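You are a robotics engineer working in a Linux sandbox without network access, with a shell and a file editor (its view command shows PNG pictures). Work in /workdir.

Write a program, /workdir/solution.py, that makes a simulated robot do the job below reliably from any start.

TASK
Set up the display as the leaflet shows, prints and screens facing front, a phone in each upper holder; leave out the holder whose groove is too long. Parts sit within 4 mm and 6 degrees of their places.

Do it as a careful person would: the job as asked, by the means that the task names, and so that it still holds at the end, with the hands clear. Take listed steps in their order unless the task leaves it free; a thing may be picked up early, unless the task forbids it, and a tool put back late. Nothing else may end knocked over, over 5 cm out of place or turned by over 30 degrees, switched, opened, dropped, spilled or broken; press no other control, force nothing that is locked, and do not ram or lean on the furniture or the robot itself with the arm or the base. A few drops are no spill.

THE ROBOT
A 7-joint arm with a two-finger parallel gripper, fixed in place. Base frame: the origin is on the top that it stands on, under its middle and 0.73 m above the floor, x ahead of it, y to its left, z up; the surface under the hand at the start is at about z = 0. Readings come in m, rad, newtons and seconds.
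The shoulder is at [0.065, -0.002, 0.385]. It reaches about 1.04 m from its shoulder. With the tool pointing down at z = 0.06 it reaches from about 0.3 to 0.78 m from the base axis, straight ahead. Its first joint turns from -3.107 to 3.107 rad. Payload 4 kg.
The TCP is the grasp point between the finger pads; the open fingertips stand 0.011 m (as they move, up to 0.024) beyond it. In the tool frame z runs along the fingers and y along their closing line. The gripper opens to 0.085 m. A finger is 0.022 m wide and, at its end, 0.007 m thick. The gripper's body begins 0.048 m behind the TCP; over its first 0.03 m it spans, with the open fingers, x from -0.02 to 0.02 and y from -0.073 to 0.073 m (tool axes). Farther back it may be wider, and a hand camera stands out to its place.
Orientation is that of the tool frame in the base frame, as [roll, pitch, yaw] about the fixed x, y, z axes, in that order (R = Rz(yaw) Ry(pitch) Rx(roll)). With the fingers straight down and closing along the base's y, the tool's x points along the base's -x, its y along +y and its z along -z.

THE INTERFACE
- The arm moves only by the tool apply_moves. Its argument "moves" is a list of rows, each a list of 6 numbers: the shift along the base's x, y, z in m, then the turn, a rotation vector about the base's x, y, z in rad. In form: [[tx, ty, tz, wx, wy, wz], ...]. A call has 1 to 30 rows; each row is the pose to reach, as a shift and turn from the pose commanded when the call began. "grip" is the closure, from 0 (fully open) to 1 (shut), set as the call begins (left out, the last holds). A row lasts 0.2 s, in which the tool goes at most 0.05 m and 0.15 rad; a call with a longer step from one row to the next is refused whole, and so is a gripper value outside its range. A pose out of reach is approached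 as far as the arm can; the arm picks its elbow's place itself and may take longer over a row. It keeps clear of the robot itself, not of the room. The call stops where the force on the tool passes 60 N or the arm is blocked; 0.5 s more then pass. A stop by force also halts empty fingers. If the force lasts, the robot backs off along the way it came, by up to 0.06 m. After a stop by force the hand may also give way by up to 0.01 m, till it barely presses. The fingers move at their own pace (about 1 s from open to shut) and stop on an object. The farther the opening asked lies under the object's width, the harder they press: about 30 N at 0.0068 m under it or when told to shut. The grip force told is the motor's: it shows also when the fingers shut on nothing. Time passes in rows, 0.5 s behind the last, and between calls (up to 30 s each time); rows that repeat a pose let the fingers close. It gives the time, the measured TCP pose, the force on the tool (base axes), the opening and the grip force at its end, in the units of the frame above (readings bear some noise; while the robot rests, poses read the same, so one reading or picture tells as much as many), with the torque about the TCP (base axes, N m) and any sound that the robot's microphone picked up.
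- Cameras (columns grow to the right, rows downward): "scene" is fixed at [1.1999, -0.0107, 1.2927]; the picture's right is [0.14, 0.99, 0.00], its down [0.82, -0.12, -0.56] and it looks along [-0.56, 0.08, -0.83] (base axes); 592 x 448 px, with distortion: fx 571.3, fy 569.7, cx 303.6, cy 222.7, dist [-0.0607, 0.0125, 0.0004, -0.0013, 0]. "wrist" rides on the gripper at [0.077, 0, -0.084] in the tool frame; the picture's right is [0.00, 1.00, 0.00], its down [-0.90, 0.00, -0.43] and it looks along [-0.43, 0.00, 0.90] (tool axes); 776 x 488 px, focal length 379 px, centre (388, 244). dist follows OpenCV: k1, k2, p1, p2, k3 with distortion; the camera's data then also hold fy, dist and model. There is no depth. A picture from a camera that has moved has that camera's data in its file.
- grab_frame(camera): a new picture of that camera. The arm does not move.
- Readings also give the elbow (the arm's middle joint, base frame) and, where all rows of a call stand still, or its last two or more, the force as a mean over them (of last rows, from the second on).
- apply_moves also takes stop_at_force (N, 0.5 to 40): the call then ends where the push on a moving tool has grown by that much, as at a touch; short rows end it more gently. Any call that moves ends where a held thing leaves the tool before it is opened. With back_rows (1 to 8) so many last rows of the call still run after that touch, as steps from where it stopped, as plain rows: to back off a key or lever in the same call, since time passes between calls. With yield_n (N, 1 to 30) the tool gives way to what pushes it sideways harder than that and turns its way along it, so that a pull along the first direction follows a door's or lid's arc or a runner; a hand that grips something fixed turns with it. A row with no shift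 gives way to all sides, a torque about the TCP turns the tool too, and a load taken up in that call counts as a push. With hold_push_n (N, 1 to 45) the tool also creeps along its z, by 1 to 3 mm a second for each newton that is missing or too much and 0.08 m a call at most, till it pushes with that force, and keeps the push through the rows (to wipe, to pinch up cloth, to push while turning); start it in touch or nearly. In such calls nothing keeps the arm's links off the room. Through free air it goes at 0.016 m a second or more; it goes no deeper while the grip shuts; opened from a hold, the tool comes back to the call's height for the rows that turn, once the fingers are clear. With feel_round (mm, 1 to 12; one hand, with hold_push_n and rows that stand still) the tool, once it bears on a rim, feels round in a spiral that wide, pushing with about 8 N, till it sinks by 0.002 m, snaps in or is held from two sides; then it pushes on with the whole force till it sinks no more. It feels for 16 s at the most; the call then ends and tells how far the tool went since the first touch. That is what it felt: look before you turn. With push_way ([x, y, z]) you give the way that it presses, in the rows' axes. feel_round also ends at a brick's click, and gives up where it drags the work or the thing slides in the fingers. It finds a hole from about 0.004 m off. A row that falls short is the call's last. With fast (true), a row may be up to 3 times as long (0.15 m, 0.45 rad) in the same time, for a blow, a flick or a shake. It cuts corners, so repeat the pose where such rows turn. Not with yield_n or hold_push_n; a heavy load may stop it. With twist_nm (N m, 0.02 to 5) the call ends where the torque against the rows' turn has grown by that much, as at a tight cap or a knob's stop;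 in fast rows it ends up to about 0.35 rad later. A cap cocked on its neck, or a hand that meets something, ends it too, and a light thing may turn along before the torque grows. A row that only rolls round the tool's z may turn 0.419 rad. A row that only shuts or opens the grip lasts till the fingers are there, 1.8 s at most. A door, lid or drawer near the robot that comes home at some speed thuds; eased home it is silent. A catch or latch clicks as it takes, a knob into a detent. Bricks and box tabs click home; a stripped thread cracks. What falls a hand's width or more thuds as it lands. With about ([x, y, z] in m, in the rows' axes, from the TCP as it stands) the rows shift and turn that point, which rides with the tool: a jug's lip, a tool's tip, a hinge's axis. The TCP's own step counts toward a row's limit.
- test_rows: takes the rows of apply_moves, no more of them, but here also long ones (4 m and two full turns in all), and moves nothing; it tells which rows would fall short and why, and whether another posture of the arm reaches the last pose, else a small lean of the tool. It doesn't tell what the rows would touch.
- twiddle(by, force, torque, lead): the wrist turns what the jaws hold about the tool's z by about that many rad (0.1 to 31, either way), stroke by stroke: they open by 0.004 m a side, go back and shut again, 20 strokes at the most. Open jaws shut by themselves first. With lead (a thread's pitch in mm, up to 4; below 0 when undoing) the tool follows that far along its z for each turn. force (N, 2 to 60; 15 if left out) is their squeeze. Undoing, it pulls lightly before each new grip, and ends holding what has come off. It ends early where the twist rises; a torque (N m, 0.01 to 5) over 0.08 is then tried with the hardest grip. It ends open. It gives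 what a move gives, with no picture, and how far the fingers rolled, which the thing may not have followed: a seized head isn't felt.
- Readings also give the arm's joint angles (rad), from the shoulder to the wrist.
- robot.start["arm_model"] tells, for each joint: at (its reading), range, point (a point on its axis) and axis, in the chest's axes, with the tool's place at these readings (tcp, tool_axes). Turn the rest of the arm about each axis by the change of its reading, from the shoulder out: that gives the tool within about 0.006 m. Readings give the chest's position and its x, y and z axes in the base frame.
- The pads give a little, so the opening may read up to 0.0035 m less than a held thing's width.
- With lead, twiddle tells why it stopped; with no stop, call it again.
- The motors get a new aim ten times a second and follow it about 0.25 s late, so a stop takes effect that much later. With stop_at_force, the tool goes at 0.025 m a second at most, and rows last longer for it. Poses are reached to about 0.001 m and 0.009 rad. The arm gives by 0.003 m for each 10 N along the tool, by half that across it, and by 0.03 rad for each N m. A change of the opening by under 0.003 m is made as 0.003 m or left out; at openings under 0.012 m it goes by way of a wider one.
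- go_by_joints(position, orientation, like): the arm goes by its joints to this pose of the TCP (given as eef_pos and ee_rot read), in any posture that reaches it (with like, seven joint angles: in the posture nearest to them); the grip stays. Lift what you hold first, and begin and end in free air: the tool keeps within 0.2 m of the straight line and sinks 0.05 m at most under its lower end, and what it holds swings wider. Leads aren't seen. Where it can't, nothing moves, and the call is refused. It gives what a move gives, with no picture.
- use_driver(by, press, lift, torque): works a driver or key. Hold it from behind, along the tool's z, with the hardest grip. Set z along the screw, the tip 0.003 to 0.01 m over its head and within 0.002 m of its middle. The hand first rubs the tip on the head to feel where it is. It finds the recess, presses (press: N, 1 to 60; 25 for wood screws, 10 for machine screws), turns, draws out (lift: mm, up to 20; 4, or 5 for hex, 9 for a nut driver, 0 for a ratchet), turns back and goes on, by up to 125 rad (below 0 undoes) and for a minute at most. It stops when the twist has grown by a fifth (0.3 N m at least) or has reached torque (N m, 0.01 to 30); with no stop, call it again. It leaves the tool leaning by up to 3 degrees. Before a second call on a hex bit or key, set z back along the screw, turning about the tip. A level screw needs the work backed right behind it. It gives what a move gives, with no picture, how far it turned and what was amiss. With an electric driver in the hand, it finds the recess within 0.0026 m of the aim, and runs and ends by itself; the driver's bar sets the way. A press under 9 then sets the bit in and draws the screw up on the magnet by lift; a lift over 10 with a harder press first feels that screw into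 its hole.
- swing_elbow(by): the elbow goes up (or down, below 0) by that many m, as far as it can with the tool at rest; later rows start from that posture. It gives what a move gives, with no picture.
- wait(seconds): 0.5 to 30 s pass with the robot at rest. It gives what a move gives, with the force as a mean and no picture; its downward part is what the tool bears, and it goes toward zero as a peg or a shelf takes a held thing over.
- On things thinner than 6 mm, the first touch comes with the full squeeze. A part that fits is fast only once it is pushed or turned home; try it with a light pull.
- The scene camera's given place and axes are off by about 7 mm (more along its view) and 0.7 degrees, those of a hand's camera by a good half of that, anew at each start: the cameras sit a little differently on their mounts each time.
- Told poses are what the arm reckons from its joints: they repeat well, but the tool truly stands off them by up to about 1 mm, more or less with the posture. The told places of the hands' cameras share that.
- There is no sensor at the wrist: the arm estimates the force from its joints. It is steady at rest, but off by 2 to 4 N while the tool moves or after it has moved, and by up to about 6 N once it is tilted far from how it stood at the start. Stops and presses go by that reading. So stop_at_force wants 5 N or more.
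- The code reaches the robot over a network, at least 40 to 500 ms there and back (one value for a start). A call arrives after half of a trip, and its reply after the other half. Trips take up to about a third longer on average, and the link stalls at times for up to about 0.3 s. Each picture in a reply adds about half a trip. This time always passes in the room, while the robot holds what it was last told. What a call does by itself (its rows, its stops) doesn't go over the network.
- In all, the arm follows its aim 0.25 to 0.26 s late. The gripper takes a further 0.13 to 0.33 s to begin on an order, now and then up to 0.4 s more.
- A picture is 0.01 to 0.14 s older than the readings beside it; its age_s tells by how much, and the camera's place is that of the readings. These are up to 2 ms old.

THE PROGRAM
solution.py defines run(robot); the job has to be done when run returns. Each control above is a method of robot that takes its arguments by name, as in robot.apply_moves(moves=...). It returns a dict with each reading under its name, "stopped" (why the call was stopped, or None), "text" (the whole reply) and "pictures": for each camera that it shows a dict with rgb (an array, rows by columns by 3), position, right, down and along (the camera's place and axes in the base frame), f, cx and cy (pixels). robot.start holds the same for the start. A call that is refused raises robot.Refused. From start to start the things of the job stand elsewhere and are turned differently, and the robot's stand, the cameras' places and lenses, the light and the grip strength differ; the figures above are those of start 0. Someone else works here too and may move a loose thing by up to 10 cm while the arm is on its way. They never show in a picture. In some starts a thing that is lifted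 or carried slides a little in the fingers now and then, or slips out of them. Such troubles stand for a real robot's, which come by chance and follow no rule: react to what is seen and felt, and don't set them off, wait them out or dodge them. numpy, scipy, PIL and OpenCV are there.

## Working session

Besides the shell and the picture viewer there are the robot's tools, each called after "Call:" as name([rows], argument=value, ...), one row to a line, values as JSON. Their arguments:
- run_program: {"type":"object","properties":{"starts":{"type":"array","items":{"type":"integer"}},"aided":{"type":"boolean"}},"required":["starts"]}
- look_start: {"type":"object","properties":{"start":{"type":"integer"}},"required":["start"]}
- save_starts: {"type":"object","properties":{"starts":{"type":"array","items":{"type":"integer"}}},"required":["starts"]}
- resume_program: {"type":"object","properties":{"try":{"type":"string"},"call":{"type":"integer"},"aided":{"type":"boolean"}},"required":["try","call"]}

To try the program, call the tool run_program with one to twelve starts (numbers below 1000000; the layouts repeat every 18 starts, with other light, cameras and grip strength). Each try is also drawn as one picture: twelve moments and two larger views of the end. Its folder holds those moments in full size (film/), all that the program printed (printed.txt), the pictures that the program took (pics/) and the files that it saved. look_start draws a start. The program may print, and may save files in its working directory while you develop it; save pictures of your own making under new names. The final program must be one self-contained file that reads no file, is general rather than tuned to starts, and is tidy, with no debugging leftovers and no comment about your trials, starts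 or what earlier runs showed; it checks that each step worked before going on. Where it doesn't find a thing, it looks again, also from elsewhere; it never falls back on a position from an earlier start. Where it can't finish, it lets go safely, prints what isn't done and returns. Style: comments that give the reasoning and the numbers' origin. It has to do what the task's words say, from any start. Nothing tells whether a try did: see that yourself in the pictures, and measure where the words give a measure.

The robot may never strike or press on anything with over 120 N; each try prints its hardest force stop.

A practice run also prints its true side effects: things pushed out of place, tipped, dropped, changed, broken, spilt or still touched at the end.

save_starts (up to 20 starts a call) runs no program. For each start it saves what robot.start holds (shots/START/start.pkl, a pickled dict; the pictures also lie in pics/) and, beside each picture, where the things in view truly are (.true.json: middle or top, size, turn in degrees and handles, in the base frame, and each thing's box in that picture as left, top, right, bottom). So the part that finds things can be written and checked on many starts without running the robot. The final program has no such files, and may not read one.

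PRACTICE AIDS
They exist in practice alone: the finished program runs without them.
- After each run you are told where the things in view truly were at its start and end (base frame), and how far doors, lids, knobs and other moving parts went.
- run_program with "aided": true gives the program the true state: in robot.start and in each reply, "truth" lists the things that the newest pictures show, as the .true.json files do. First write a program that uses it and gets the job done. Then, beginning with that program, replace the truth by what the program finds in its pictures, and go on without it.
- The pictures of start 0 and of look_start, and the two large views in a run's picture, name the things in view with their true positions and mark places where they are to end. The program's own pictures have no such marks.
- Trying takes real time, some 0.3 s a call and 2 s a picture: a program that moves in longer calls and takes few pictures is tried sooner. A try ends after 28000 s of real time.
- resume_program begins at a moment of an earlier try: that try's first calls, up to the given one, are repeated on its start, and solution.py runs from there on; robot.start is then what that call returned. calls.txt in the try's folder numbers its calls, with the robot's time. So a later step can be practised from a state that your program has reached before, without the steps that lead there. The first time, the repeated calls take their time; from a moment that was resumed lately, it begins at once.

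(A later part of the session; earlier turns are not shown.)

```bash
cd /workdir/dev; ls -la . src; wc -l src/*; cat src/10_head.py src/20_shapes.py
```

```text
.:
total 196
drwxr-xr-x 3 agent agent  4096 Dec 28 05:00 .
drwxr-xr-x 7 agent agent  4096 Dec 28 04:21 ..
-rw-r--r-- 1 agent agent   290 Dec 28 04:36 bal009.pkl
-rw-r--r-- 1 agent agent  1416 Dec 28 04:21 base.py
-rw-r--r-- 1 agent agent   424 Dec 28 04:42 build.py
-rw-r--r-- 1 agent agent   440 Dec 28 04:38 cal0.pkl
-rw-r--r-- 1 agent agent  1094 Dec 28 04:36 cal009.pkl
-rw-r--r-- 1 agent agent  1192 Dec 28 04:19 cam.py
-rw-r--r-- 1 agent agent  1089 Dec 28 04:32 collect.py
-rw-r--r-- 1 agent agent  1048 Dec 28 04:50 exp1.py
-rw-r--r-- 1 agent agent  1785 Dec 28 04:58 hook.py
-rw-r--r-- 1 agent agent  1859 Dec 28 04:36 lib.py
-rw-r--r-- 1 agent agent  1446 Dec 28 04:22 m1.py
-rw-r--r-- 1 agent agent  2122 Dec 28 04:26 m2.py
-rw-r--r-- 1 agent agent  1317 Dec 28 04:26 m3.py
-rw-r--r-- 1 agent agent  3944 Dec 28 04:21 meas.py
-rw-r--r-- 1 agent agent   897 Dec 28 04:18 mont.py
-rw-r--r-- 1 agent agent   314 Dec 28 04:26 mounts.pkl
-rw-r--r-- 1 agent agent   405 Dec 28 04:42 note.py
-rw-r--r-- 1 agent agent  2634 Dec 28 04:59 offplan.py
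-rw-r--r-- 1 agent agent  2434 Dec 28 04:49 replay.py
-rw-r--r-- 1 agent agent 61203 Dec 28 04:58 sol.py
drwxr-xr-x 2 agent agent  4096 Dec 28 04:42 src
-rw-r--r-- 1 agent agent   826 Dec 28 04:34 t1.py
-rw-r--r-- 1 agent agent  1730 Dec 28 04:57 t10.py
-rw-r--r-- 1 agent agent  2353 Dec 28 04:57 t11.py
-rw-r--r-- 1 agent agent  1267 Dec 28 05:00 t12.py
-rw-r--r-- 1 agent agent  1265 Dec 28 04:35 t2.py
-rw-r--r-- 1 agent agent   650 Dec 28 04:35 t3.py
-rw-r--r-- 1 agent agent   668 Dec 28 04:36 t4.py
-rw-r--r-- 1 agent agent  1636 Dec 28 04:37 t5.py
-rw-r--r-- 1 agent agent  1390 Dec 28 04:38 t6.py
-rw-r--r-- 1 agent agent   989 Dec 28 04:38 t7.py
-rw-r--r-- 1 agent agent   699 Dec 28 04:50 t8.py
-rw-r--r-- 1 agent agent   497 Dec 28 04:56 t9.py

src:
total 76
drwxr-xr-x 2 agent agent  4096 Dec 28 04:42 .
drwxr-xr-x 3 agent agent  4096 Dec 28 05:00 ..
-rw-r--r-- 1 agent agent  2311 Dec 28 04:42 10_head.py
-rw-r--r-- 1 agent agent 11338 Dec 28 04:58 20_shapes.py
-rw-r--r-- 1 agent agent 19725 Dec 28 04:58 30_vision.py
-rw-r--r-- 1 agent agent  6951 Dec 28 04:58 40_arm.py
-rw-r--r-- 1 agent agent  3612 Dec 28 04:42 50_parts.py
-rw-r--r-- 1 agent agent 16859 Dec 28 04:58 60_job.py
   76 src/10_head.py
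  227 src/20_shapes.py
  354 src/30_vision.py
  141 src/40_arm.py
   78 src/50_parts.py
  311 src/60_job.py
 1187 total
"""Sets up the phone-holder display in the order of its leaflet.

    risers -> shelf -> sign -> upper holders -> lower holders -> name tiles -> phones

Every part is found by fitting its drawing (edges or outline) to pictures of the hand's
camera. The slots leave half a millimetre a side, no more than the arm scatters, so a part
is measured in the fingers together with its slot, and is then felt into place.

Lengths are in mm and angles in degrees, except in the calls to the robot. A pose is a
4 x 4 matrix. Each part's frame lies in the middle of its underside, with x to the right,
y to the back and z up as the part stands in the finished display.
"""
from collections import namedtuple
from itertools import permutations, product

import cv2
import numpy as np
from numpy.linalg import inv, norm
from scipy.spatial.transform import Rotation


class Trouble(Exception):
    """A step has not worked; the message says how."""


# ---------------------------------------------------------------------------------- poses

def pose(at=(0, 0, 0), turn=(0, 0, 0)):
    """The pose with this place and this rotation vector."""
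    matrix = np.eye(4)
    matrix[:3, :3] = Rotation.from_rotvec(np.radians(turn)).as_matrix()
    matrix[:3, 3] = at
    return matrix


def twist(matrix):
    """Place and rotation vector of a pose, as six numbers."""
    return np.r_[matrix[:3, 3], np.degrees(Rotation.from_matrix(matrix[:3, :3]).as_rotvec())]


def untwist(six):
    return pose(six[:3], six[3:])


def put(matrix, points):
    return np.asarray(points, float) @ matrix[:3, :3].T + matrix[:3, 3]


def raised(matrix, by):
    return pose((0, 0, by)) @ matrix


def heading_of(matrix):
    return np.degrees(np.arctan2(matrix[1, 0], matrix[0, 0]))


def tilt_of(matrix):
    return np.degrees(np.arccos(np.clip(matrix[2, 2], -1, 1)))


def apart(one, other):
    """Distance and angle between two poses."""
    six = twist(inv(one) @ other)
    return norm(six[:3]), norm(six[3:])


def wrapped(angle):
    return (angle + 180) % 360 - 180


def pointing_down(heading, front=0, right=0):
    """A hand whose camera is on the side `heading`, its wrist leaning to -y and to +x."""
    return (pose(turn=(front, 0, 0)) @ pose(turn=(0, right, 0))
            @ pose(turn=(0, 0, heading)) @ pose(turn=(180, 0, 0)))


# --------------------------------------------------------------------------------- shapes

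ANY, STEP, LINE = range(3)              # kinds of edge: any change, dark to bright, a bright line


class Shape:
    """Convex solids, which hide things and get in the way, and the edges a camera sees."""

    def __init__(self):
        self.corners = []               # of each solid
        self.planes = []                # of each solid: outward normals and offsets
        self.edges = np.zeros((0, 7))   # samples: point, direction, kind
        self.skin = np.zeros((0, 3))    # points all over the surface

    def prism(self, profile, left, right, spacing=5):
        """Adds a solid with a convex, anticlockwise profile in (y, z), from x = left to right."""
        profile = np.array(profile, float)
        sides = np.roll(profile, -1, 0) - profile
        normals = np.c_[np.zeros(len(sides)), sides[:, 1], -sides[:, 0]] / norm(sides, axis=1)[:, None]
        self.planes.append(np.r_[np.c_[normals, -(normals[:, 1:] * profile).sum(1)],
                                 [[-1, 0, 0, left], [1, 0, 0, -right]]])
        self.corners.append(np.array([(x, y, z) for x in (left, right) for y, z in profile]))
        rim = np.concatenate([np.linspace(a, a + side, int(norm(side) / spacing) + 1, endpoint=False)
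                              for a, side in zip(profile, sides)])
        rings = int(np.ptp(profile, axis=0).min() / 2 / spacing) + 1
        face = np.concatenate([rim + (rim.mean(0) - rim) * k / rings for k in range(1, rings + 1)])
        layers = [(x, rim) for x in np.linspace(left, right, int((right - left) / spacing) + 2)]
        self.skin = np.concatenate([self.skin] + [np.c_[np.full(len(points), x), points]
                                                  for x, points in layers + [(left, face), (right, face)]])
        return self

    def box(self, xs, ys, zs, spacing=5):
        (left, right), (front, back), (low, high) = sorted(xs), sorted(ys), sorted(zs)
        return self.prism([(front, low), (back, low), (back, high), (front, high)], left, right, spacing)

    def block(self, middle, size, spacing=5):
        """Adds a box that stands on the point `middle`."""
        (x, y, z), (width, depth, height) = middle, size
        return self.box((x - width / 2, x + width / 2), (y - depth / 2, y + depth / 2), (z, z + height), spacing)

    def line(self, start, end, kind=ANY):
        start, end = np.array(start, float), np.array(end, float)
        length = norm(end - start)
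        count = int(np.clip(length / 2.5, min(4, max(1, length - 2)), 30))
        points = start + np.outer(np.arange(1, count + 1) / (count + 1), end - start)
        self.edges = np.r_[self.edges, np.c_[points, np.tile([*(end - start) / length, kind], (count, 1))]]
        return self

    def outline(self, corners, kind=ANY):
        for start, end in zip(corners, corners[1:] + corners[:1]):
            self.line(start, end, kind)
        return self

    def rectangle(self, middle, size, kind=ANY):
        (x, y, z), (width, depth) = middle, size
        return self.outline([(x + i * width / 2, y + j * depth / 2, z)
                             for i, j in ((-1, -1), (1, -1), (1, 1), (-1, 1))], kind)

    def circle(self, middle, diameter, kind=ANY):
        return self.outline([np.add(middle, (diameter / 2 * np.cos(a), diameter / 2 * np.sin(a), 0))
                             for a in np.radians(np.arange(0, 360, 30))], kind)

    def plate(self, size, inset=0):
        """Adds a box on the origin with its twelve edges, which show `inset` if they are rounded."""
        width, depth, height = np.subtract(size, 2 * inset)
        for i, j in product((-0.5, 0.5), repeat=2):
            self.line((i * width, j * depth, inset), (i * width, j * depth, inset + height))
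        self.rectangle((0, 0, inset), (width, depth)).rectangle((0, 0, inset + height), (width, depth))
        return self.block((0, 0, inset), (width, depth, height))

    def printed(self, size, half_width, start, end, kind):
        """Adds a rectangle on a plate's front. For a STEP, start is below if it is dark inside."""
        return self.outline([(i * half_width, -size[1] / 2, z)
                             for i, z in ((-1, start), (1, start), (1, end), (-1, end))], kind)


# The kit's measures, taken from calibrated close pictures; the depths by touch.
BOARD_TOP = 12                          # the ware board, on which the parts are laid out
PLINTH_SIZE = (300, 245, 18)
SHELF_SIZE = (300, 118, 12)
SIGN_BLOCK = (92, 28, 22)               # on the shelf's middle; it carries the sign's slot
RISER_SIZE = (12, 90, 78)
PEG = (8, 11)                           # diameter and height, on the riser's top
SIGN_SIZE = (80, 6, 100)
TILE_SIZE = (48, 6, 30)
PHONE_SIZE = (71, 10, 146)
HOLDER_WIDTH, HOLDER_LENGTH, LONG_HOLDER_LENGTH = 60, 74, 86
PAD = (64, 78)                          # a holder's place: a felt-lined recess
RISER_X, RISER_Y = 135, 63.5
LOWER_X, LOWER_PAD_Y, LOWER_TILE_Y = 60, -50, -108
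UPPER_X, UPPER_PAD_Y, UPPER_TILE_Y = 85, 12, -46
PAD_DEPTH, TILE_DEPTH, RISER_DEPTH, SIGN_DEPTH = 3, 8, 13, 18
PLAY = 1                                # by which a slot is wider and longer than its part

# The racks that are fixed to the ware board, from the board's middle.
RISER_RACKS = [(-255, 100), (-197, 100)]
SIGN_RACK = (-227.5, 5)
TILE_RACKS = [(-267.5, -70), (-192.5, -70), (-267.5, -130), (-192.5, -130)]
PHONE_RACKS = [(240, 115), (355, 115)]


def deck(size, pad_x, pad_y, tile_y):
    """What plinth and shelf share: a board with two pads and a tile's slot before each."""
    top = size[2]
    shape = Shape().block((0, 0, 0), size, 8).rectangle((0, 0, top), size[:2])
    for side in (-1, 1):
        shape.rectangle((side * pad_x, pad_y, top), PAD, STEP)
        shape.rectangle((side * pad_x, tile_y, top), np.add(TILE_SIZE[:2], PLAY), STEP)
    return shape


def plinth_shape():
    shape = deck(PLINTH_SIZE, LOWER_X, LOWER_PAD_Y, LOWER_TILE_Y)
    for side in (-1, 1):
        shape.rectangle((side * RISER_X, RISER_Y, PLINTH_SIZE[2]), np.add(RISER_SIZE[:2], PLAY), STEP)
    return shape


def shelf_shape():
    shape = deck(SHELF_SIZE, UPPER_X, UPPER_PAD_Y, UPPER_TILE_Y).block((0, 0, SHELF_SIZE[2]), SIGN_BLOCK)
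    top = SHELF_SIZE[2] + SIGN_BLOCK[2]
    shape.rectangle((0, 0, top), SIGN_BLOCK[:2]).rectangle((0, 0, top), np.add(SIGN_SIZE[:2], PLAY), STEP)
    for side in (-1, 1):
        shape.circle((side * RISER_X, 0, SHELF_SIZE[2]), PEG[0] + PLAY, STEP)
    return shape


def riser_shape():
    return Shape().plate(RISER_SIZE).block((0, 0, RISER_SIZE[2]), (PEG[0], PEG[0], PEG[1]))


def holder_shape(length):
    """A clay slab rolled up at both ends: 21 x 28 mm in front, 34 x 41 mm behind. Its outline
    lies 0.4 mm inside the bumps of its glaze."""
    shape, side, end = Shape(), HOLDER_WIDTH / 2 - 0.4, length / 2 - 0.4
    angles = np.radians(np.arange(0, 360, 22.5))
    for middle, half_length, half_height in ((10.5 - end, 10.5, 13.8), (end - 17, 17, 20.2)):
        fullness = np.where(np.sin(angles) < 0, 0.78, 0.95)   # the rolls are squarer below
        y, z = (np.sign(v) * np.abs(v) ** fullness for v in (np.cos(angles), np.sin(angles)))
        shape.prism(np.c_[middle + half_length * y, half_height * (1 + z)], -side, side)
    return shape.box((-side, side), (10.5 - end, end - 17), (0, 4.5))


def room_shape():
    """From the plinth: the table, and a wedge that holds the leaflet behind the ware board."""
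    return (Shape().block((0, 0, -BOARD_TOP - 50), (3000, 3000, 50), 1000)
            .prism([(155, -BOARD_TOP), (480, -BOARD_TOP), (480, 265), (350, 265)], -700, -50, 40))


def board_shape():
    """The ware board and its racks, with the origin on its top."""
    shape = Shape().block((0, 0, -BOARD_TOP), (880, 350, BOARD_TOP), 100).rectangle((0, 0, 0), (880, 350))
    for places, size in ((RISER_RACKS, (27, 105, 12)), ([SIGN_RACK], (95, 21, 30)),
                         (TILE_RACKS, (63, 20, 8)), (PHONE_RACKS, (86, 25, 30))):
        for x, y in places:
            shape.block((x, y, 0), size, 100)
    return shape


PLINTH, SHELF, RISER, BOARD = plinth_shape(), shelf_shape(), riser_shape(), board_shape()
SIGN = Shape().plate(SIGN_SIZE, 0.2).printed(SIGN_SIZE, 35.9, 20.3, 95.7, LINE)       # its white border
TILE = Shape().plate(TILE_SIZE, 0.2).printed(TILE_SIZE, 18.35, 25.4, 13.6, STEP)      # its white label
PHONE = Shape().plate(PHONE_SIZE, 0.6).printed(PHONE_SIZE, 33, 2.7, 143.3, STEP)      # its dark glass
ROOM = room_shape()
ROBOT = Shape().box((-150, 135), (-150, 150), (0, 100), 40).block((65, 0, 100), (110, 110, 350), 40)
HOLDER, LONG_HOLDER = holder_shape(HOLDER_LENGTH), holder_shape(LONG_HOLDER_LENGTH)
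FULL_OPENING = 85


def fingertip(opening):
    """How far the tips stand beyond the TCP: 24 shut, 11 open; they swing on 57 mm links."""
    return 24 - 57.2 + np.sqrt(57.2 ** 2 - (opening / 2 - 5.6) ** 2)


def hand_shape(opening, known={}):
    """The hand in the tool's frame. A rib doubles each finger's thickness just behind its tip."""
    opening = round(float(opening) * 2) / 2
    if opening not in known:
        half, tip, shape = opening / 2, fingertip(opening), Shape()
        for side in (-1, 1):
            shape.box((-11, 11), (side * half, side * (half + 7)), (tip - 38, tip), 4)
            shape.box((-8, 8), (side * (half + 7), side * (half + 14)), (tip - 40, tip - 4), 4)
            shape.box((-15, 15), (side * half, side * min(half + 34, 73)), (-48, tip - 38), 6)
        shape.box((-20, 20), (-73, 73), (-90, -48), 7)
        shape.box((-36, 36), (-36, 36), (-150, -78), 10)     # the gripper's round base
        shape.box((-42, 42), (-42, 42), (-320, -150), 20)    # the wrist
        shape.box((-88, -42), (-50, 50), (-225, -165), 15)   # a housing on the wrist
        shape.box((40, 92), (-23, 23), (-125, -72), 7)       # the camera
        known[opening] = shape
    return known[opening]


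Solid = namedtuple("Solid", "planes corners middle radius")


def solids_of(shape, where):
    back, solids = inv(where), []
    for planes, corners in zip(shape.planes, shape.corners):
        corners = put(where, corners)
        middle = corners.mean(0)
        solids.append(Solid(planes @ back, corners, middle, norm(corners - middle, axis=1).max()))
    return solids


def clearance(points, solids, enough=40):
    """The least distance of the points from the solids (never too much), up to `enough`."""
    least, low, high = enough, points.min(0), points.max(0)
    for planes, corners, _, _ in solids:
        if (corners.min(0) < high + least).all() and (corners.max(0) > low - least).all():
            least = min(least, (planes[:, :3] @ points.T + planes[:, 3:]).max(0).min())
    return least


def hidden(points, eye, solids):
    """Which points the solids hide from the eye. A solid doesn't hide its own surface."""
    result = np.zeros(len(points), bool)
    for planes, *_ in solids:
        start = planes[:, :3] @ eye + planes[:, 3] + 0.3
        rate = (points - eye) @ planes[:, :3].T
        rate[np.abs(rate) < 1e-9] = 1e-9
        crossing = -start / rate
        enters = np.where(rate < 0, crossing, 0).max(1)
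        leaves = np.where(rate > 0, crossing, 1).min(1)
        result |= (enters < np.minimum(leaves, 1)) & (enters > 0)
    return result
```

```bash
cd /workdir/dev; cat src/30_vision.py src/40_arm.py
```

```text
# --------------------------------------------------------------------------------- vision

# The camera's told place on the tool (x to the picture's right, y down, z along the view).
TOLD_MOUNT = pose((77, 0, -85), (0, -25.5, 0)) @ pose(turn=(0, 0, 90))


class View:
    """A picture of the hand's camera, with the pose and opening of the hand that took it."""

    def __init__(self, picture, opening, mount, balance=(1, 1, 1)):
        self.rgb = cv2.GaussianBlur(picture["rgb"].astype(np.float32), (0, 0), 0.6) * np.float32(balance)
        self.focal, self.centre = picture["f"], np.array([picture["cx"], picture["cy"]])
        told = np.eye(4)
        axes = np.column_stack([picture["right"], picture["down"], picture["along"]])
        told[:3, :3] = Rotation.from_matrix(axes).as_matrix()
        told[:3, 3] = np.array(picture["position"]) * 1000
        self.tool = told @ inv(TOLD_MOUNT)
        self.camera = self.tool @ mount
        self.fingers = solids_of(hand_shape(opening), self.tool)[:8]
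        self.strengths, self.glazes, self.wood = None, {}, []

    def project(self, points):
        """Pixels of points in the base frame; what is behind the camera lands far outside."""
        local = put(inv(self.camera), points)
        return self.focal * local[..., :2] / np.maximum(local[..., 2:], 1) + self.centre

    def shows(self, pixels, border=6):
        return ((pixels > border) & (pixels < np.array(self.rgb.shape[1::-1]) - 1 - border)).all(-1)

    def cover(self, solids, grow=0):
        """The pixels that the solids cover."""
        mask = np.zeros(self.rgb.shape[:2], np.uint8)
        for solid in solids:
            pixels = np.clip(self.project(solid.corners), -20000, 20000)
            cv2.fillConvexPoly(mask, cv2.convexHull(np.round(pixels * 16).astype(np.int32)), 1, shift=4)
        return cv2.dilate(mask, np.ones((2 * grow + 1,) * 2, np.uint8)) > 0

    def edge_strengths(self):
        """For each of eight directions, how clear an edge is at each pixel (0 to 1)."""
        if self.strengths is None:
            smooth = cv2.GaussianBlur(self.rgb, (0, 0), 1.0)
            level = cv2.blur(smooth.mean(2), (9, 9)) + 25
            dx, dy = (cv2.Sobel(smooth, cv2.CV_32F, i, 1 - i) / 8 for i in (1, 0))
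            xx, xy, yy = (dx * dx).sum(2), (dx * dy).sum(2), (dy * dy).sum(2)
            self.strengths = []
            for angle in np.arange(8) * np.pi / 8:
                c, s = np.float32(np.cos(angle)), np.float32(np.sin(angle))
                across = np.sqrt(np.abs(c * c * xx + 2 * c * s * xy + s * s * yy))
                along = np.sqrt(np.abs(s * s * xx - 2 * c * s * xy + c * c * yy))
                self.strengths.append(np.tanh(np.maximum(across - along, 0) / level * 16))
        return self.strengths

    def glaze(self, colour):
        """How much each pixel looks like the colour: from -1 on wood over 0 on grey to 1.

        Ratios of the channels don't change with shade. Grey and all kinds of wood lie on one
        line in them; yellow is on one side of it, red and purple are on the other.
        """
        if colour not in self.glazes:
            level = np.log(self.rgb + 6)
            red, blue = level[..., 0] - level[..., 1], level[..., 2] - level[..., 1]
            aside, grey = red + 0.58 * blue, np.tanh((0.11 - np.hypot(red, blue)) / 0.04)
            if colour == "white":
                lit = level[..., 1] - np.percentile(level[::4, ::4, 1], 85) + 0.9    # felt is darker
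                likeness = np.minimum(grey, np.tanh(lit / 0.15))
                likeness[~self.cover(self.wood) & (likeness > 0)] *= 0.1             # the table is grey too
                likeness = cv2.morphologyEx(likeness, cv2.MORPH_OPEN, np.ones((3, 3), np.uint8))
            else:
                margin = {"yellow": np.minimum(-aside - 0.07, red + 0.03), "red": np.minimum(aside - 0.2, 0.12 - blue),
                          "purple": np.minimum(aside - 0.2, blue - 0.05)}[colour]
                likeness = np.maximum(np.tanh(margin / 0.06), (grey - 1) / 2)        # glare is grey
            self.glazes[colour] = cv2.morphologyEx(likeness, cv2.MORPH_CLOSE, np.ones((5, 5), np.uint8))
        return self.glazes[colour]


def visible_edges(view, shape, where, others):
    """The shape's edge samples that the view shows, with their pixels and normals there."""
    points = put(where, shape.edges[:, :3])
    pixels = view.project(points)
    along = view.project(put(where, shape.edges[:, :3] + shape.edges[:, 3:6])) - pixels
    length = norm(along, axis=1)
    seen = view.shows(pixels) & (length > 0.25)
    seen[seen] = ~hidden(points[seen], view.camera[:3, 3], solids_of(shape, where) + view.fingers + others)
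    along = along[seen] / length[seen, None]
    return shape.edges[seen], pixels[seen], np.c_[-along[:, 1], along[:, 0]]


def crowded(pixels, normals, limit=3.0):
    """Which samples have a second edge so close beside them that the two blur into one."""
    offset = pixels[None] - pixels[:, None]
    across = np.abs((offset * normals[:, None]).sum(2))
    return ((across > 0.4) & (across < limit) & (norm(offset, axis=2) < 9)
            & (np.abs(normals @ normals.T) > 0.95)).any(1)


def snap(image, pixels, normals, kinds, reach):
    """How far along each normal the clearest edge of its kind lies, and whether there is one."""
    step, span = 0.25, 3
    offsets = np.arange(-reach - 3, reach + 3.01, step)
    tangents = np.c_[normals[:, 1], -normals[:, 0]]
    profile = 0
    for shift in (-1.5, -0.5, 0.5, 1.5):
        at = (pixels + shift * tangents)[:, None] + offsets[:, None] * normals[:, None]
        profile = profile + cv2.remap(image, at.astype(np.float32), None, cv2.INTER_CUBIC,
                                      borderMode=cv2.BORDER_REPLICATE) / 4
    # Wood is bright in red and green; felt and shade are not, even where they glare.
    bright = profile[..., :2].sum(2) * 0.8

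    def at(values, shift):
        return values[:, 11 + shift:len(offsets) - 11 + shift]

    strength = np.choose(kinds.astype(int)[:, None], [
        norm(at(profile, span) - at(profile, -span), axis=2),
        at(bright, span) - at(bright, -span),
        at(bright, 0) - (at(bright, 10) + at(bright, -10)) / 2])
    offsets = offsets[11:-11]
    peak = (strength[:, 1:-1] >= strength[:, :-2]) & (strength[:, 1:-1] >= strength[:, 2:])
    nearness = 1 - 0.5 * (offsets[1:-1] / reach) ** 2
    index = (strength[:, 1:-1] * peak * nearness).argmax(1) + 1
    rows = np.arange(len(index))
    before, top, after = (strength[rows, index + k] for k in (-1, 0, 1))
    between = np.clip((before - after) / np.minimum(2 * (before - 2 * top + after), -1e-6), -1, 1)
    return offsets[index] + step * between, peak[rows, index - 1] & (top > 1.5 + 0.04 * profile.mean((1, 2)))


def match_edges(view, shape, where, others, reach):
    """Pairs the shape's edges with the picture's: points, pixels, normals, and how many were tried."""
    edges, pixels, normals = visible_edges(view, shape, where, others)
    clear = ~crowded(pixels, normals)
    edges, pixels, normals = edges[clear], pixels[clear], normals[clear]
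    if not len(edges):
        return np.zeros((0, 3)), pixels, normals, 0
    shift, found = snap(view.rgb, pixels, normals, edges[:, 6], reach)
    return edges[found, :3], (pixels + shift[:, None] * normals)[found], normals[found], len(edges)


def match_outline(colour):
    """A way to pair a rounded shape's outline with the border of a patch of this colour."""
    def match(view, shape, where, others, reach):
        points, normals = [], []
        for corners in shape.corners:
            pixels = view.project(put(where, corners)).astype(np.float32)
            ring = cv2.convexHull(pixels, returnPoints=False)[:, 0]
            for start, end in zip(ring, np.roll(ring, -1)):
                side = pixels[end] - pixels[start]
                count = int(min(norm(side) / 4 + 0.7, 25))
                for share in (np.arange(count) + 0.5) / max(count, 1):
                    points.append(corners[start] + share * (corners[end] - corners[start]))
                    normals.append(np.array([-side[1], side[0]]) / norm(side))
        points, normals = np.reshape(points, (-1, 3)), np.reshape(normals, (-1, 2))
        pixels = view.project(put(where, points))
        seen = view.shows(pixels)
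        beside = np.round(pixels[seen] - 2.5 * normals[seen]).astype(int)
        seen[seen] = ~view.cover(solids_of(shape, where))[beside[:, 1], beside[:, 0]]
        seen[seen] = ~hidden(put(where, points[seen]), view.camera[:3, 3], view.fingers + others)
        points, pixels, normals = points[seen], pixels[seen], normals[seen]
        if not len(points):
            return points, pixels, normals, 0
        image = np.dstack([view.glaze(colour) * 40 + 100] * 3)
        shift, found = snap(image, pixels, normals, np.full(len(pixels), STEP), reach)
        return points[found], (pixels + shift[:, None] * normals)[found], normals[found], len(points)
    return match


def slopes(view, frame, points, pixels, normals):
    """The matched points' misses in pixels, and how a twist in `frame` changes them."""
    to_camera = inv(view.camera) @ frame
    local = put(to_camera, points)
    flat = local[:, :2] / local[:, 2:]
    misses = ((view.focal * flat + view.centre - pixels) * normals).sum(1)
    pull = np.c_[normals, -(normals * flat).sum(1)] * view.focal / local[:, 2:] @ to_camera[:3, :3]
    return misses, np.c_[pull, np.radians(np.cross(points, pull))]


def refine(views, frames, shape, guess, spread, others, reaches=(4, 2.5, 1.5), start=np.zeros(6), match=match_edges):
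    """Fits the shape to the views, in each of which it stands near `frame @ guess`.

    The frame is the hand for a held part, and the expected pose for one that stands.
    `spread` tells how far the part may be off along and about the frame's axes.
    Returns the twist found, the share of edges that agree with it, and their number.
    """
    spread, offset, share, tried = np.maximum(spread, 1e-3), np.array(start, float), 0, 0
    for reach in reaches:
        matches = [match(view, shape, frame @ untwist(offset) @ guess, others, reach)
                   for view, frame in zip(views, frames)]
        tried = sum(count for *_, count in matches)
        if sum(len(points) for points, *_ in matches) < 8:
            return offset, 0, tried
        for _ in range(4):
            parts = [slopes(view, frame @ untwist(offset), put(guess, points), pixels, normals)
                     for view, frame, (points, pixels, normals, _) in zip(views, frames, matches)]
            misses, rates = (np.concatenate(column) for column in zip(*parts))
            # Seen from near, the drawing's own error of 0.15 mm outweighs the picture's.
            weight = 1 / (1 + (misses / (reach / 3.5)) ** 2) / (0.5 + 0.25 * (rates[:, :3] ** 2).sum(1))
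            step = np.linalg.solve(rates.T * weight @ rates + np.diag(spread ** -2.0),
                                   -rates.T @ (weight * misses) - offset / spread ** 2)
            offset = twist(untwist(offset) @ untwist(step))
        share = (np.abs(misses + rates @ step) < reach * 0.6).sum() / tried
    return offset, share, tried


def lattice(spans, steps):
    """All twists within the spans, at these steps."""
    return np.array(list(product(*[np.arange(-(span // step), span // step + 0.5) * step
                                   for span, step in zip(spans, steps)])))


def search(view, frame, shape, guess, twists, others, slack=2, keep=1):
    """The twists at which the shape's edges lie best on the picture's, within `slack` pixels."""
    edges, _, normals = visible_edges(view, shape, frame @ guess, others)
    if len(edges) < 8:
        return [np.zeros(6)]
    some = np.linspace(0, len(edges) - 1, min(len(edges), 140)).astype(int)
    points = put(guess, edges[some, :3])
    direction = np.round(np.arctan2(normals[some, 1], normals[some, 0]) / np.pi * 8).astype(int) % 8
    kernel = np.ones((2 * slack + 1,) * 2, np.uint8)
    maps = np.array([cv2.blur(cv2.dilate(strength, kernel), (3, 3)) for strength in view.edge_strengths()])
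    turns = Rotation.from_rotvec(np.radians(twists[:, 3:])).as_matrix()
    pixels = view.project(put(frame, points @ turns.transpose(0, 2, 1) + twists[:, None, :3]))
    inside = view.shows(pixels, 1)
    column, row = np.where(inside[..., None], pixels + 0.5, 0).astype(int).transpose(2, 0, 1)
    score = np.where(inside, maps[direction, row, column], 0.3).mean(1)
    best = []
    for _ in range(keep):
        index = score.argmax()
        best.append(twists[index])
        score[norm(pixels - pixels[index], axis=2).mean(1) < 2.5 * slack] = -1
    return best


def calibrate(views, poses):
    """The camera's true place on the tool, and the plinth's pose, from views of the plinth.

    `poses` are the plinth's as fitted to each view alone. The views are taken with the hand
    turned different ways, so they agree only with the true mount. Each view may also be off
    by the arm's own error, about 0.5 mm and 0.05 degrees.
    """
    matches = [match_edges(view, PLINTH, where, [], 2)[:3] for view, where in zip(views, poses)]
    mount = inv(views[0].tool) @ views[0].camera
    plinth = pose((*poses[0][:2, 3], BOARD_TOP), (0, 0, heading_of(poses[0])))
    spread = np.r_[[8] * 3, [1] * 3, 50, 50, 0.2, 0.02, 0.02, 10, ([0.5] * 3 + [0.05] * 3) * len(views)]
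    offset = np.zeros(len(spread))
    for scale in (50, 10, 2, 0.6, 0.6, 0.6):
        normal, pull = np.diag(spread ** -2.0), -offset / spread ** 2
        where = plinth @ untwist(offset[6:12])
        for k, (view, (points, pixels, normals)) in enumerate(zip(views, matches)):
            own = slice(12 + 6 * k, 18 + 6 * k)
            view.camera = view.tool @ untwist(offset[own]) @ mount @ untwist(offset[:6])
            rates = np.zeros((len(points), len(spread)))
            misses, rates[:, 6:12] = slopes(view, where, points, pixels, normals)
            for columns, frame in ((slice(0, 6), view.camera), (own, view.tool)):
                rates[:, columns] = -slopes(view, frame, put(inv(frame) @ where, points), pixels, normals)[1]
            weight = 1 / (1 + (misses / scale) ** 2)
            normal += rates.T * weight @ rates
            pull -= rates.T @ (weight * misses)
        offset += np.linalg.solve(normal, pull)
    mount = mount @ untwist(offset[:6])
    for view in views:
        view.camera = view.tool @ mount
    return mount, plinth @ untwist(offset[6:12])


def from_above(view, image, height, middle, size, scale):
    """The image as a map of the plane z = height round `middle`, and where it is known."""
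    steps = (np.arange(size) - (size - 1) / 2) * scale
    x, y = np.meshgrid(middle[0] + steps, middle[1] + steps)
    pixels = view.project(np.dstack([x, y, np.full_like(x, height)])).astype(np.float32)
    free = np.ones(image.shape[:2], np.float32)
    free[int(image.shape[0] * 0.6):] = 0                      # the fingers' part of the picture
    free[:int(image.shape[0] * 0.8), int(view.centre[0] - 100):int(view.centre[0] + 100)] = 1
    return (cv2.remap(image, pixels, None, cv2.INTER_LINEAR),
            cv2.remap(free, pixels, None, cv2.INTER_NEAREST) > 0, np.dstack([x, y]))


def spot_deck(view, size, pad_x, pad_y, count=3):
    """Likely poses of the plinth or the shelf: orange wood with two grey pads at their distance."""
    scale, top = 4, BOARD_TOP + size[2]
    smooth = cv2.GaussianBlur(view.rgb, (0, 0), 1.5)
    warmth = (smooth[..., 0] - smooth[..., 2]) / (smooth[..., 0] + smooth[..., 2] + 60)
    eye, along = view.camera[:3, 3], view.camera[:3, 2]
    warmth, known, places = from_above(view, warmth, top, eye + along * (top - eye[2]) / along[2], 300, scale)
    warmth[~known] = np.median(warmth[known])
    half = 42
    x, y = np.meshgrid(*[np.arange(-half, half + 1.0) * scale] * 2)
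    found = []
    for heading in range(0, 360, 4):
        u, v = put(pose(turn=(0, 0, -heading)), np.dstack([x, y, 0 * x])).transpose(2, 0, 1)[:2]
        wood = (np.abs(u) < size[0] / 2) & (np.abs(v) < size[1] / 2)
        pads = (np.abs(np.abs(u) - pad_x) < PAD[0] / 2) & (np.abs(v - pad_y) < PAD[1] / 2)
        rim = wood & (np.abs(np.abs(u) - pad_x) < PAD[0] / 2 + 25) & (np.abs(v - pad_y) < PAD[1] / 2 + 25) & ~pads
        # Each pad has to stand out by itself, so the weaker of the two counts.
        score = np.minimum(*[cv2.filter2D(warmth, -1, np.float32((rim & side) / (rim & side).sum()
                                                                 - (pads & side) / (pads & side).sum()))
                             for side in (u < 0, u > 0)])
        row, column = np.unravel_index(score.argmax(), score.shape)
        found.append((score[row, column], pose((*places[row, column], BOARD_TOP), (0, 0, heading))))
    best = []
    for _, where in sorted(found, key=lambda entry: -entry[0]):
        if all(apart(where, other)[0] > 30 or apart(where, other)[1] > 15 for other in best):
            best.append(where)
    return best[:count]


def spot_colour(views, colour, middle, count):
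    """Likely places of holders: where all views that show a spot see the colour there."""
    scale, total, weight = 4, 0, 0.3
    for view in views:
        likeness, known, places = from_above(view, view.glaze(colour), BOARD_TOP + 20, middle, 300, scale)
        total, weight = total + likeness * known, weight + known
    score = cv2.GaussianBlur(np.float32(total / weight), (0, 0), 15 / scale)
    found = []
    while len(found) < count and score.max() > 0.2:
        place = places[np.unravel_index(score.argmax(), score.shape)]
        found.append(pose((*place, BOARD_TOP)))
        score[norm(places - place, axis=2) < 50] = -1
    return found


def evidence(view, colour, where, others):
    """The likeness to the colour, but 0 where the fingers or other things are in front."""
    eye = view.camera[:3, 3]
    nearer = [solid for solid in others
              if solid.radius < 120 and norm(solid.middle - eye) < norm(where[:3, 3] - eye) - 30]
    return view.glaze(colour) * ~view.cover(view.fingers + nearer, 2)


def search_outline(views, colour, shape, guesses, others, span=18):
    """For each guess, the shift along the table at which the shape covers most of the colour."""
    shifts = lattice((span, span, 0), (2, 2, 1))
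    maps = [cv2.copyMakeBorder(evidence(view, colour, guesses[0], others), *[80] * 4, cv2.BORDER_CONSTANT)
            for view in views]
    found = []
    for guess in guesses:
        solids, score = solids_of(shape, guess), np.zeros(len(shifts))
        middle = np.mean([solid.middle for solid in solids], axis=0)
        for view, likeness in zip(views, maps):
            cover = view.cover(solids).astype(np.uint8)
            x, y, width, height = cv2.boundingRect(cover)
            if width:
                sums = cv2.matchTemplate(likeness[y:y + height + 160, x:x + width + 160],
                                         np.float32(cover[y:y + height, x:x + width]), cv2.TM_CCORR)
                column, row = np.clip(view.project(middle + shifts) - view.project(middle) + 80.5, 0, 160).astype(int).T
                score += sums[row, column]
        found.append((score.max(), pose(shifts[score.argmax()]) @ guess))
    return [where for _, where in sorted(found, key=lambda entry: -entry[0])]


def covered(views, colour, shape, where, others):
    """The sum of the evidence under the shape, and the number of pixels that bear on it."""
    values = np.concatenate([evidence(view, colour, where, others)[view.cover(solids_of(shape, where))]
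                             for view in views])
    return values.sum(), np.count_nonzero(values)


# ------------------------------------------------------------------------------------ arm

class Arm:
    """Moves the hand by rows, and keeps track of where it is and of how the wrist is wound."""

    def __init__(self, robot):
        self.robot = robot
        self.read(robot.start)
        self.aim = self.at                      # where the last command should bring the hand
        model = robot.start["arm_model"]
        chest = np.array(robot.start["chest position"])
        shoulder, elbow, wrist, tcp = ((np.array(point) + chest) * 1000
                                       for point in (*model["point"][1::2], model["tcp"]))
        self.shoulder = shoulder
        self.upper_arm, self.forearm, self.hand = norm(elbow - shoulder), norm(wrist - elbow), norm(tcp - wrist)
        bend = model["range"][3][1]
        self.least_reach = np.sqrt(self.upper_arm ** 2 + self.forearm ** 2
                                   + 2 * self.upper_arm * self.forearm * np.cos(bend))
        self.mount, self.balance = TOLD_MOUNT, np.ones(3)

    def read(self, reply):
        self.at = np.eye(4)
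        self.at[:3, :3] = Rotation.from_euler("xyz", reply["ee_rot"]).as_matrix()
        self.at[:3, 3] = np.array(reply["eef_pos"]) * 1000
        self.opening = reply["width"] * 1000
        self.force = np.array(reply["force"])
        self.joints = np.degrees(reply["joint angles"])
        self.stopped = reply["stopped"]

    def polar(self, tool):
        """Azimuth and radius of the wrist, the TCP's height, the hand's lean and its spin.

        Lean and spin count from the radial direction; at spin 0 the camera is on the far
        side and the last joint in the middle of its range.
        """
        wrist = tool[:3, 3] - self.hand * tool[:3, 2] - self.shoulder
        azimuth = np.degrees(np.arctan2(wrist[1], wrist[0]))
        local = pose(turn=(0, 0, -azimuth)) @ tool
        axis = np.cross((0, 0, 1), -local[:3, 2])
        lean = axis / max(norm(axis), 1e-9) * (180 - tilt_of(local))
        return np.array([azimuth, norm(wrist[:2]), tool[2, 3], *lean[:2], heading_of(pose(turn=-lean) @ local)])

    def from_polar(self, azimuth, radius, height, lean_x, lean_y, spin):
        tool = pose(turn=(0, 0, azimuth)) @ pose((radius, 0, 0), (lean_x, lean_y, 0)) @ pointing_down(spin)
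        tool[:3, 3] += self.shoulder + self.hand * tool[:3, 2]
        tool[2, 3] = height
        return tool

    def ease(self, tool):
        """How well the arm reaches the pose: the margin, in mm, to being folded or stretched."""
        reach = norm(tool[:3, 3] - self.hand * tool[:3, 2] - self.shoulder)
        return min(reach - self.least_reach, self.upper_arm + self.forearm - 12 - reach)

    def arc(self, start, end):
        """Poses round the shoulder from start to end; the wrist turns the way that unwinds it."""
        first, last = self.polar(start), self.polar(end)
        q = self.joints
        heading = q[0] - q[2] * np.cos(np.radians(q[1])) - q[4] * np.cos(np.radians(q[1] + q[3])) + q[6]
        wound = heading - self.polar(self.at)[0]
        if abs(first[5]) > 100:
            first[5] = wound + wrapped(first[5] - wound)
        if abs(last[5]) > 170 and abs(first[5]) > 100:
            last[5] = first[5] + wrapped(last[5] - first[5])
        change = np.abs(last - first)
        length = np.radians(change[0]) * max(first[1], last[1]) + change[1] + change[2]
        count = int(max(length / 25, (change[0] + change[3] + change[4] + change[5]) / 6)) + 1
        return [self.from_polar(*(first + (last - first) * k / count)) for k in range(1, count + 1)]

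    @staticmethod
    def straight(start, end, step=25):
        distance, angle = apart(start, end)
        count = int(max(distance / step, angle / 5)) + 1
        turn = twist(inv(start) @ end)[3:]
        poses = [start @ pose(turn=turn * k / count) for k in range(1, count + 1)]
        for k, each in enumerate(poses, 1):
            each[:3, 3] = start[:3, 3] + (end[:3, 3] - start[:3, 3]) * k / count
        return poses

    def rows(self, poses):
        """The poses as shifts and turns from the aim; the turns run on past half a circle."""
        rows, last = [], np.zeros(3)
        for each in poses:
            turn = Rotation.from_matrix(each[:3, :3] @ self.aim[:3, :3].T).as_rotvec()
            other = turn * (1 - 2 * np.pi / max(norm(turn), 1e-9))
            last = min(turn, other, key=lambda vector: norm(vector - last))
            rows.append([float(value) for value in (*(each[:3, 3] - self.aim[:3, 3]) / 1000, *last)])
        return rows

    def follow(self, poses, opening=None, touching=False, **options):
        """Runs through the poses. Returns whether it got to the last one.

        In free air, half of the remaining error is put down to the arm's sag and lag, and
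        is made up for in the next move.
        """
        if opening is not None:
            options["grip"] = float(np.clip(1 - opening / FULL_OPENING, 0, 1))
        for first in range(0, len(poses), 26):
            chunk = poses[first:first + 26]
            self.read(self.robot.apply_moves(moves=self.rows(chunk), **options))
            self.aim = chunk[-1]
            distance, angle = apart(self.aim, self.at)
            if self.stopped or distance > 4 or angle > 2.5:
                self.aim = self.at
                return False
        if not touching:
            self.aim = self.aim @ untwist(twist(inv(self.aim) @ self.at) / 2)
        return True

    def go(self, end, step=25, **options):
        return self.follow(self.straight(self.aim, end, step), **options)

    def can_follow(self, poses):
        """Asks the robot whether it could run through the poses without meeting itself."""
        some = [poses[int(round(k))] for k in np.linspace(0, len(poses) - 1, min(len(poses), 30))]
        try:
            return "would fall short" not in self.robot.test_rows(moves=self.rows(some))
        except self.robot.Refused:
            return False

    def grip(self, opening):
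        """Sets the opening and waits for the fingers, which take up to 1.8 s."""
        self.follow([self.aim], opening=opening, touching=True)
        for _ in range(3):
            before = self.opening
            self.follow([self.aim], touching=True)
            if abs(self.opening - before) < 0.3:
                break

    def look(self):
        picture = self.robot.grab_frame(camera="wrist")["pictures"]["wrist"]
        return View(picture, self.opening, self.mount, self.balance)

    def viewpoint(self, target, distance, heading, pitch=0):
        """The hand's pose that shows the target a little above the picture's middle, clear of
        the fingers. With a pitch of 25 degrees the camera looks straight down."""
        tool = pointing_down(heading) @ pose(turn=(0, pitch, 0))
        camera = tool @ self.mount
        tool[:3, 3] = target - put(camera, (0, -0.17 * distance, distance))
        return tool
```

```bash
cd /workdir/dev; cat src/50_parts.py; cat build.py hook.py note.py
```

```text
# ------------------------------------------------------------------------ parts and grasps

Grasp = namedtuple("Grasp", "tool width cost")          # `tool` is in the part's frame
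Step = namedtuple("Step", "part base place depth")      # `place` is in the base part's frame


def grasp_at(point, beyond, width, heading, front=0, right=0, cost=0):
    """Pads on the point and fingertips `beyond` it. An upright hand is the best."""
    tool = pose(point) @ pointing_down(heading, front, right) @ pose((0, 0, beyond - fingertip(width)))
    return Grasp(tool, width, cost + (front ** 2 + right ** 2) / 300)


def plate_grasps(size, hold, offsets=(0,)):
    """Across x, `hold` below the top. Closing that way, the hand may lean away from the robot."""
    return [grasp_at((0, y, size[2] - hold), hold, size[0], heading, front, 0, abs(y) / 20 + (heading > 0))
            for y in offsets for heading in (-90, 90) for front in range(-24, 49, 6)]


def holder_grasps():
    """By the flat ends, at the middle or at either roll, or else over both rolls."""
    ends = [grasp_at((0, y, z), beyond, HOLDER_WIDTH, heading, front, 0, cost + (heading > 0) / 2)
            for y, z, beyond, cost in ((10, 18, 11, 0), (20, 20, 12, 0.3), (-26, 15, 6, 3), (-29, 15, 2, 5))
            for heading in (-90, 90) for front in range(-24, 49, 6)]
    # The line through both rolls' axes rises by 9 degrees.
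    rolls = [grasp_at((0, 0, 17), 6 - abs(right) / 8, HOLDER_LENGTH, heading, front, right, 2)
             for heading in (0, 180) for front in (4, 9, 13) for right in range(-40, 41, 10)]
    return ends + rolls


def shelf_grasps():
    """By the sign's block, with the tips' corners 3 mm above the shelf."""
    return [grasp_at((x, 0, SHELF_SIZE[2] + 3 + 11 * abs(np.sin(np.radians(right)))), 0, SIGN_BLOCK[1],
                     heading, 0, right, abs(x) / 10)
            for x in (0, -25, 25) for heading in (0, 180) for right in range(-40, 41, 5)]


GRASPS = {RISER: plate_grasps(RISER_SIZE, 14, (0, -15)), SIGN: plate_grasps(SIGN_SIZE, 14),
          TILE: plate_grasps(TILE_SIZE, 7), PHONE: plate_grasps(PHONE_SIZE, 16),
          HOLDER: holder_grasps(), SHELF: shelf_grasps()}


class Part:
    """A thing and where it is; if it rests on another part, it keeps its place on that."""

    def __init__(self, name, shape, where, base=None, colour=None):
        self.name, self.shape, self.colour = name, shape, colour
        self.base, self.place = base, where
        self.rounded = shape in (HOLDER, LONG_HOLDER)
        self.match = match_outline(colour) if self.rounded else match_edges

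    @property
    def where(self):
        return self.base.where @ self.place if self.base else self.place

    @where.setter
    def where(self, where):
        self.place = inv(self.base.where) @ where if self.base else where


class Obstacles:
    """Parts as they stand now, to measure gaps to."""

    def __init__(self, parts):
        self.solids = [solid for part in parts for solid in solids_of(part.shape, part.where)]
        self.points = np.concatenate([put(part.where, part.shape.skin) for part in parts])

    def gap(self, shape, where, enough=20):
        """How near the shape comes to any of them; corners count on both sides."""
        points = put(where, shape.skin)
        least = clearance(points, self.solids, enough)
        near = ((self.points > points.min(0) - least) & (self.points < points.max(0) + least)).all(1)
        return clearance(self.points[near], solids_of(shape, where), least) if near.any() else least


def backed_off(tool, by):
    return tool @ pose((0, 0, -by))


import sys,glob,re
src=''.join(open(f).read() for f in sorted(glob.glob('/workdir/dev/src/*.py')))
dbg=src+'\n\n'+open('/workdir/dev/note.py').read()
open('/workdir/dev/sol.py','w').write(dbg)
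if sys.argv[1:]:
    src=dbg
    for f in sys.argv[1:]: src+='\n\n'+open('/workdir/dev/'+f).read()
else:
    src=''.join(l for l in src.splitlines(True) if '#DBG' not in l)
open('/workdir/solution.py','w').write(src.rstrip()+'\n')
import pickle as _pickle, time as _time, traceback as _tb
class _Recorder:
    def __init__(s, robot):
        s._r=robot; s.start=robot.start; s.Refused=robot.Refused; s.log=[('start',{},s._slim(robot.start))]; s.truth={}
    def _slim(s,r):
        r=dict(r)
        if r.get('pictures'):
            r['pictures']={c:dict(p,rgb=cv2.imencode('.png',p['rgb'])[1]) for c,p in r['pictures'].items()}
        return r
    def __getattr__(s,name):
        def call(**kw):
            try: r=getattr(s._r,name)(**kw)
            except s.Refused as e:
                s.log.append((name,kw,{'refused':str(e)})); note('REFUSED',str(e)[:200]); raise
            s.log.append((name,kw,s._slim(r)))
            if r.get('stopped') and 'as much as was asked' not in r['stopped']: note('STOP',r['stopped'][:200])
            for l in r.get('text','').split('\n'):
                if 'sound' in l or 'hear' in l: note('SOUND',l[:150])
            if 'elbow' in r and r['elbow'][2]<.5: note('LOW ELBOW',np.degrees(r['joint angles']))
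            for t in r.get('truth') or []:
                if t['name'] in ('display riser','dummy phone'): continue
                v=np.r_[np.array(t['centre'])*1e3,t['yaw'],t['tilt']]; o=s.truth.get(t['name'])
                if o is not None and np.abs(v-o).max()>2.5: note('TRUTH',t['name'],o,'->',v)
                s.truth[t['name']]=v
            return r
        return call
_run=run
def run(robot):
    global RECORDER
    rec=RECORDER=_Recorder(robot); NOTES.clear(); CALLS[0]=lambda:len(rec.log)-1
    np.set_printoptions(suppress=True,precision=2,linewidth=200)
    try: _run(rec)
    except Exception: print(_tb.format_exc()[-500:])
    finally:
        _pickle.dump(rec.log,open('rec.pkl','wb')); open('notes.txt','w').write('\n'.join(NOTES)+'\n')
NOTES=[]; SHOW=[None]; CALLS=[lambda:0]
def note(*a,items=None,views=None):
    def f(x):
        if isinstance(x,(float,np.floating)): return f'{x:.2f}'
        if isinstance(x,np.ndarray): return '['+' '.join(f'{v:.2f}' if abs(v)<10 else f'{v:.1f}' for v in x.ravel())+']'
        return str(x)
    NOTES.append(f'{CALLS[0]()} '+' '.join(f(x) for x in a))
    if SHOW[0]: SHOW[0](NOTES[-1],items,views)
```

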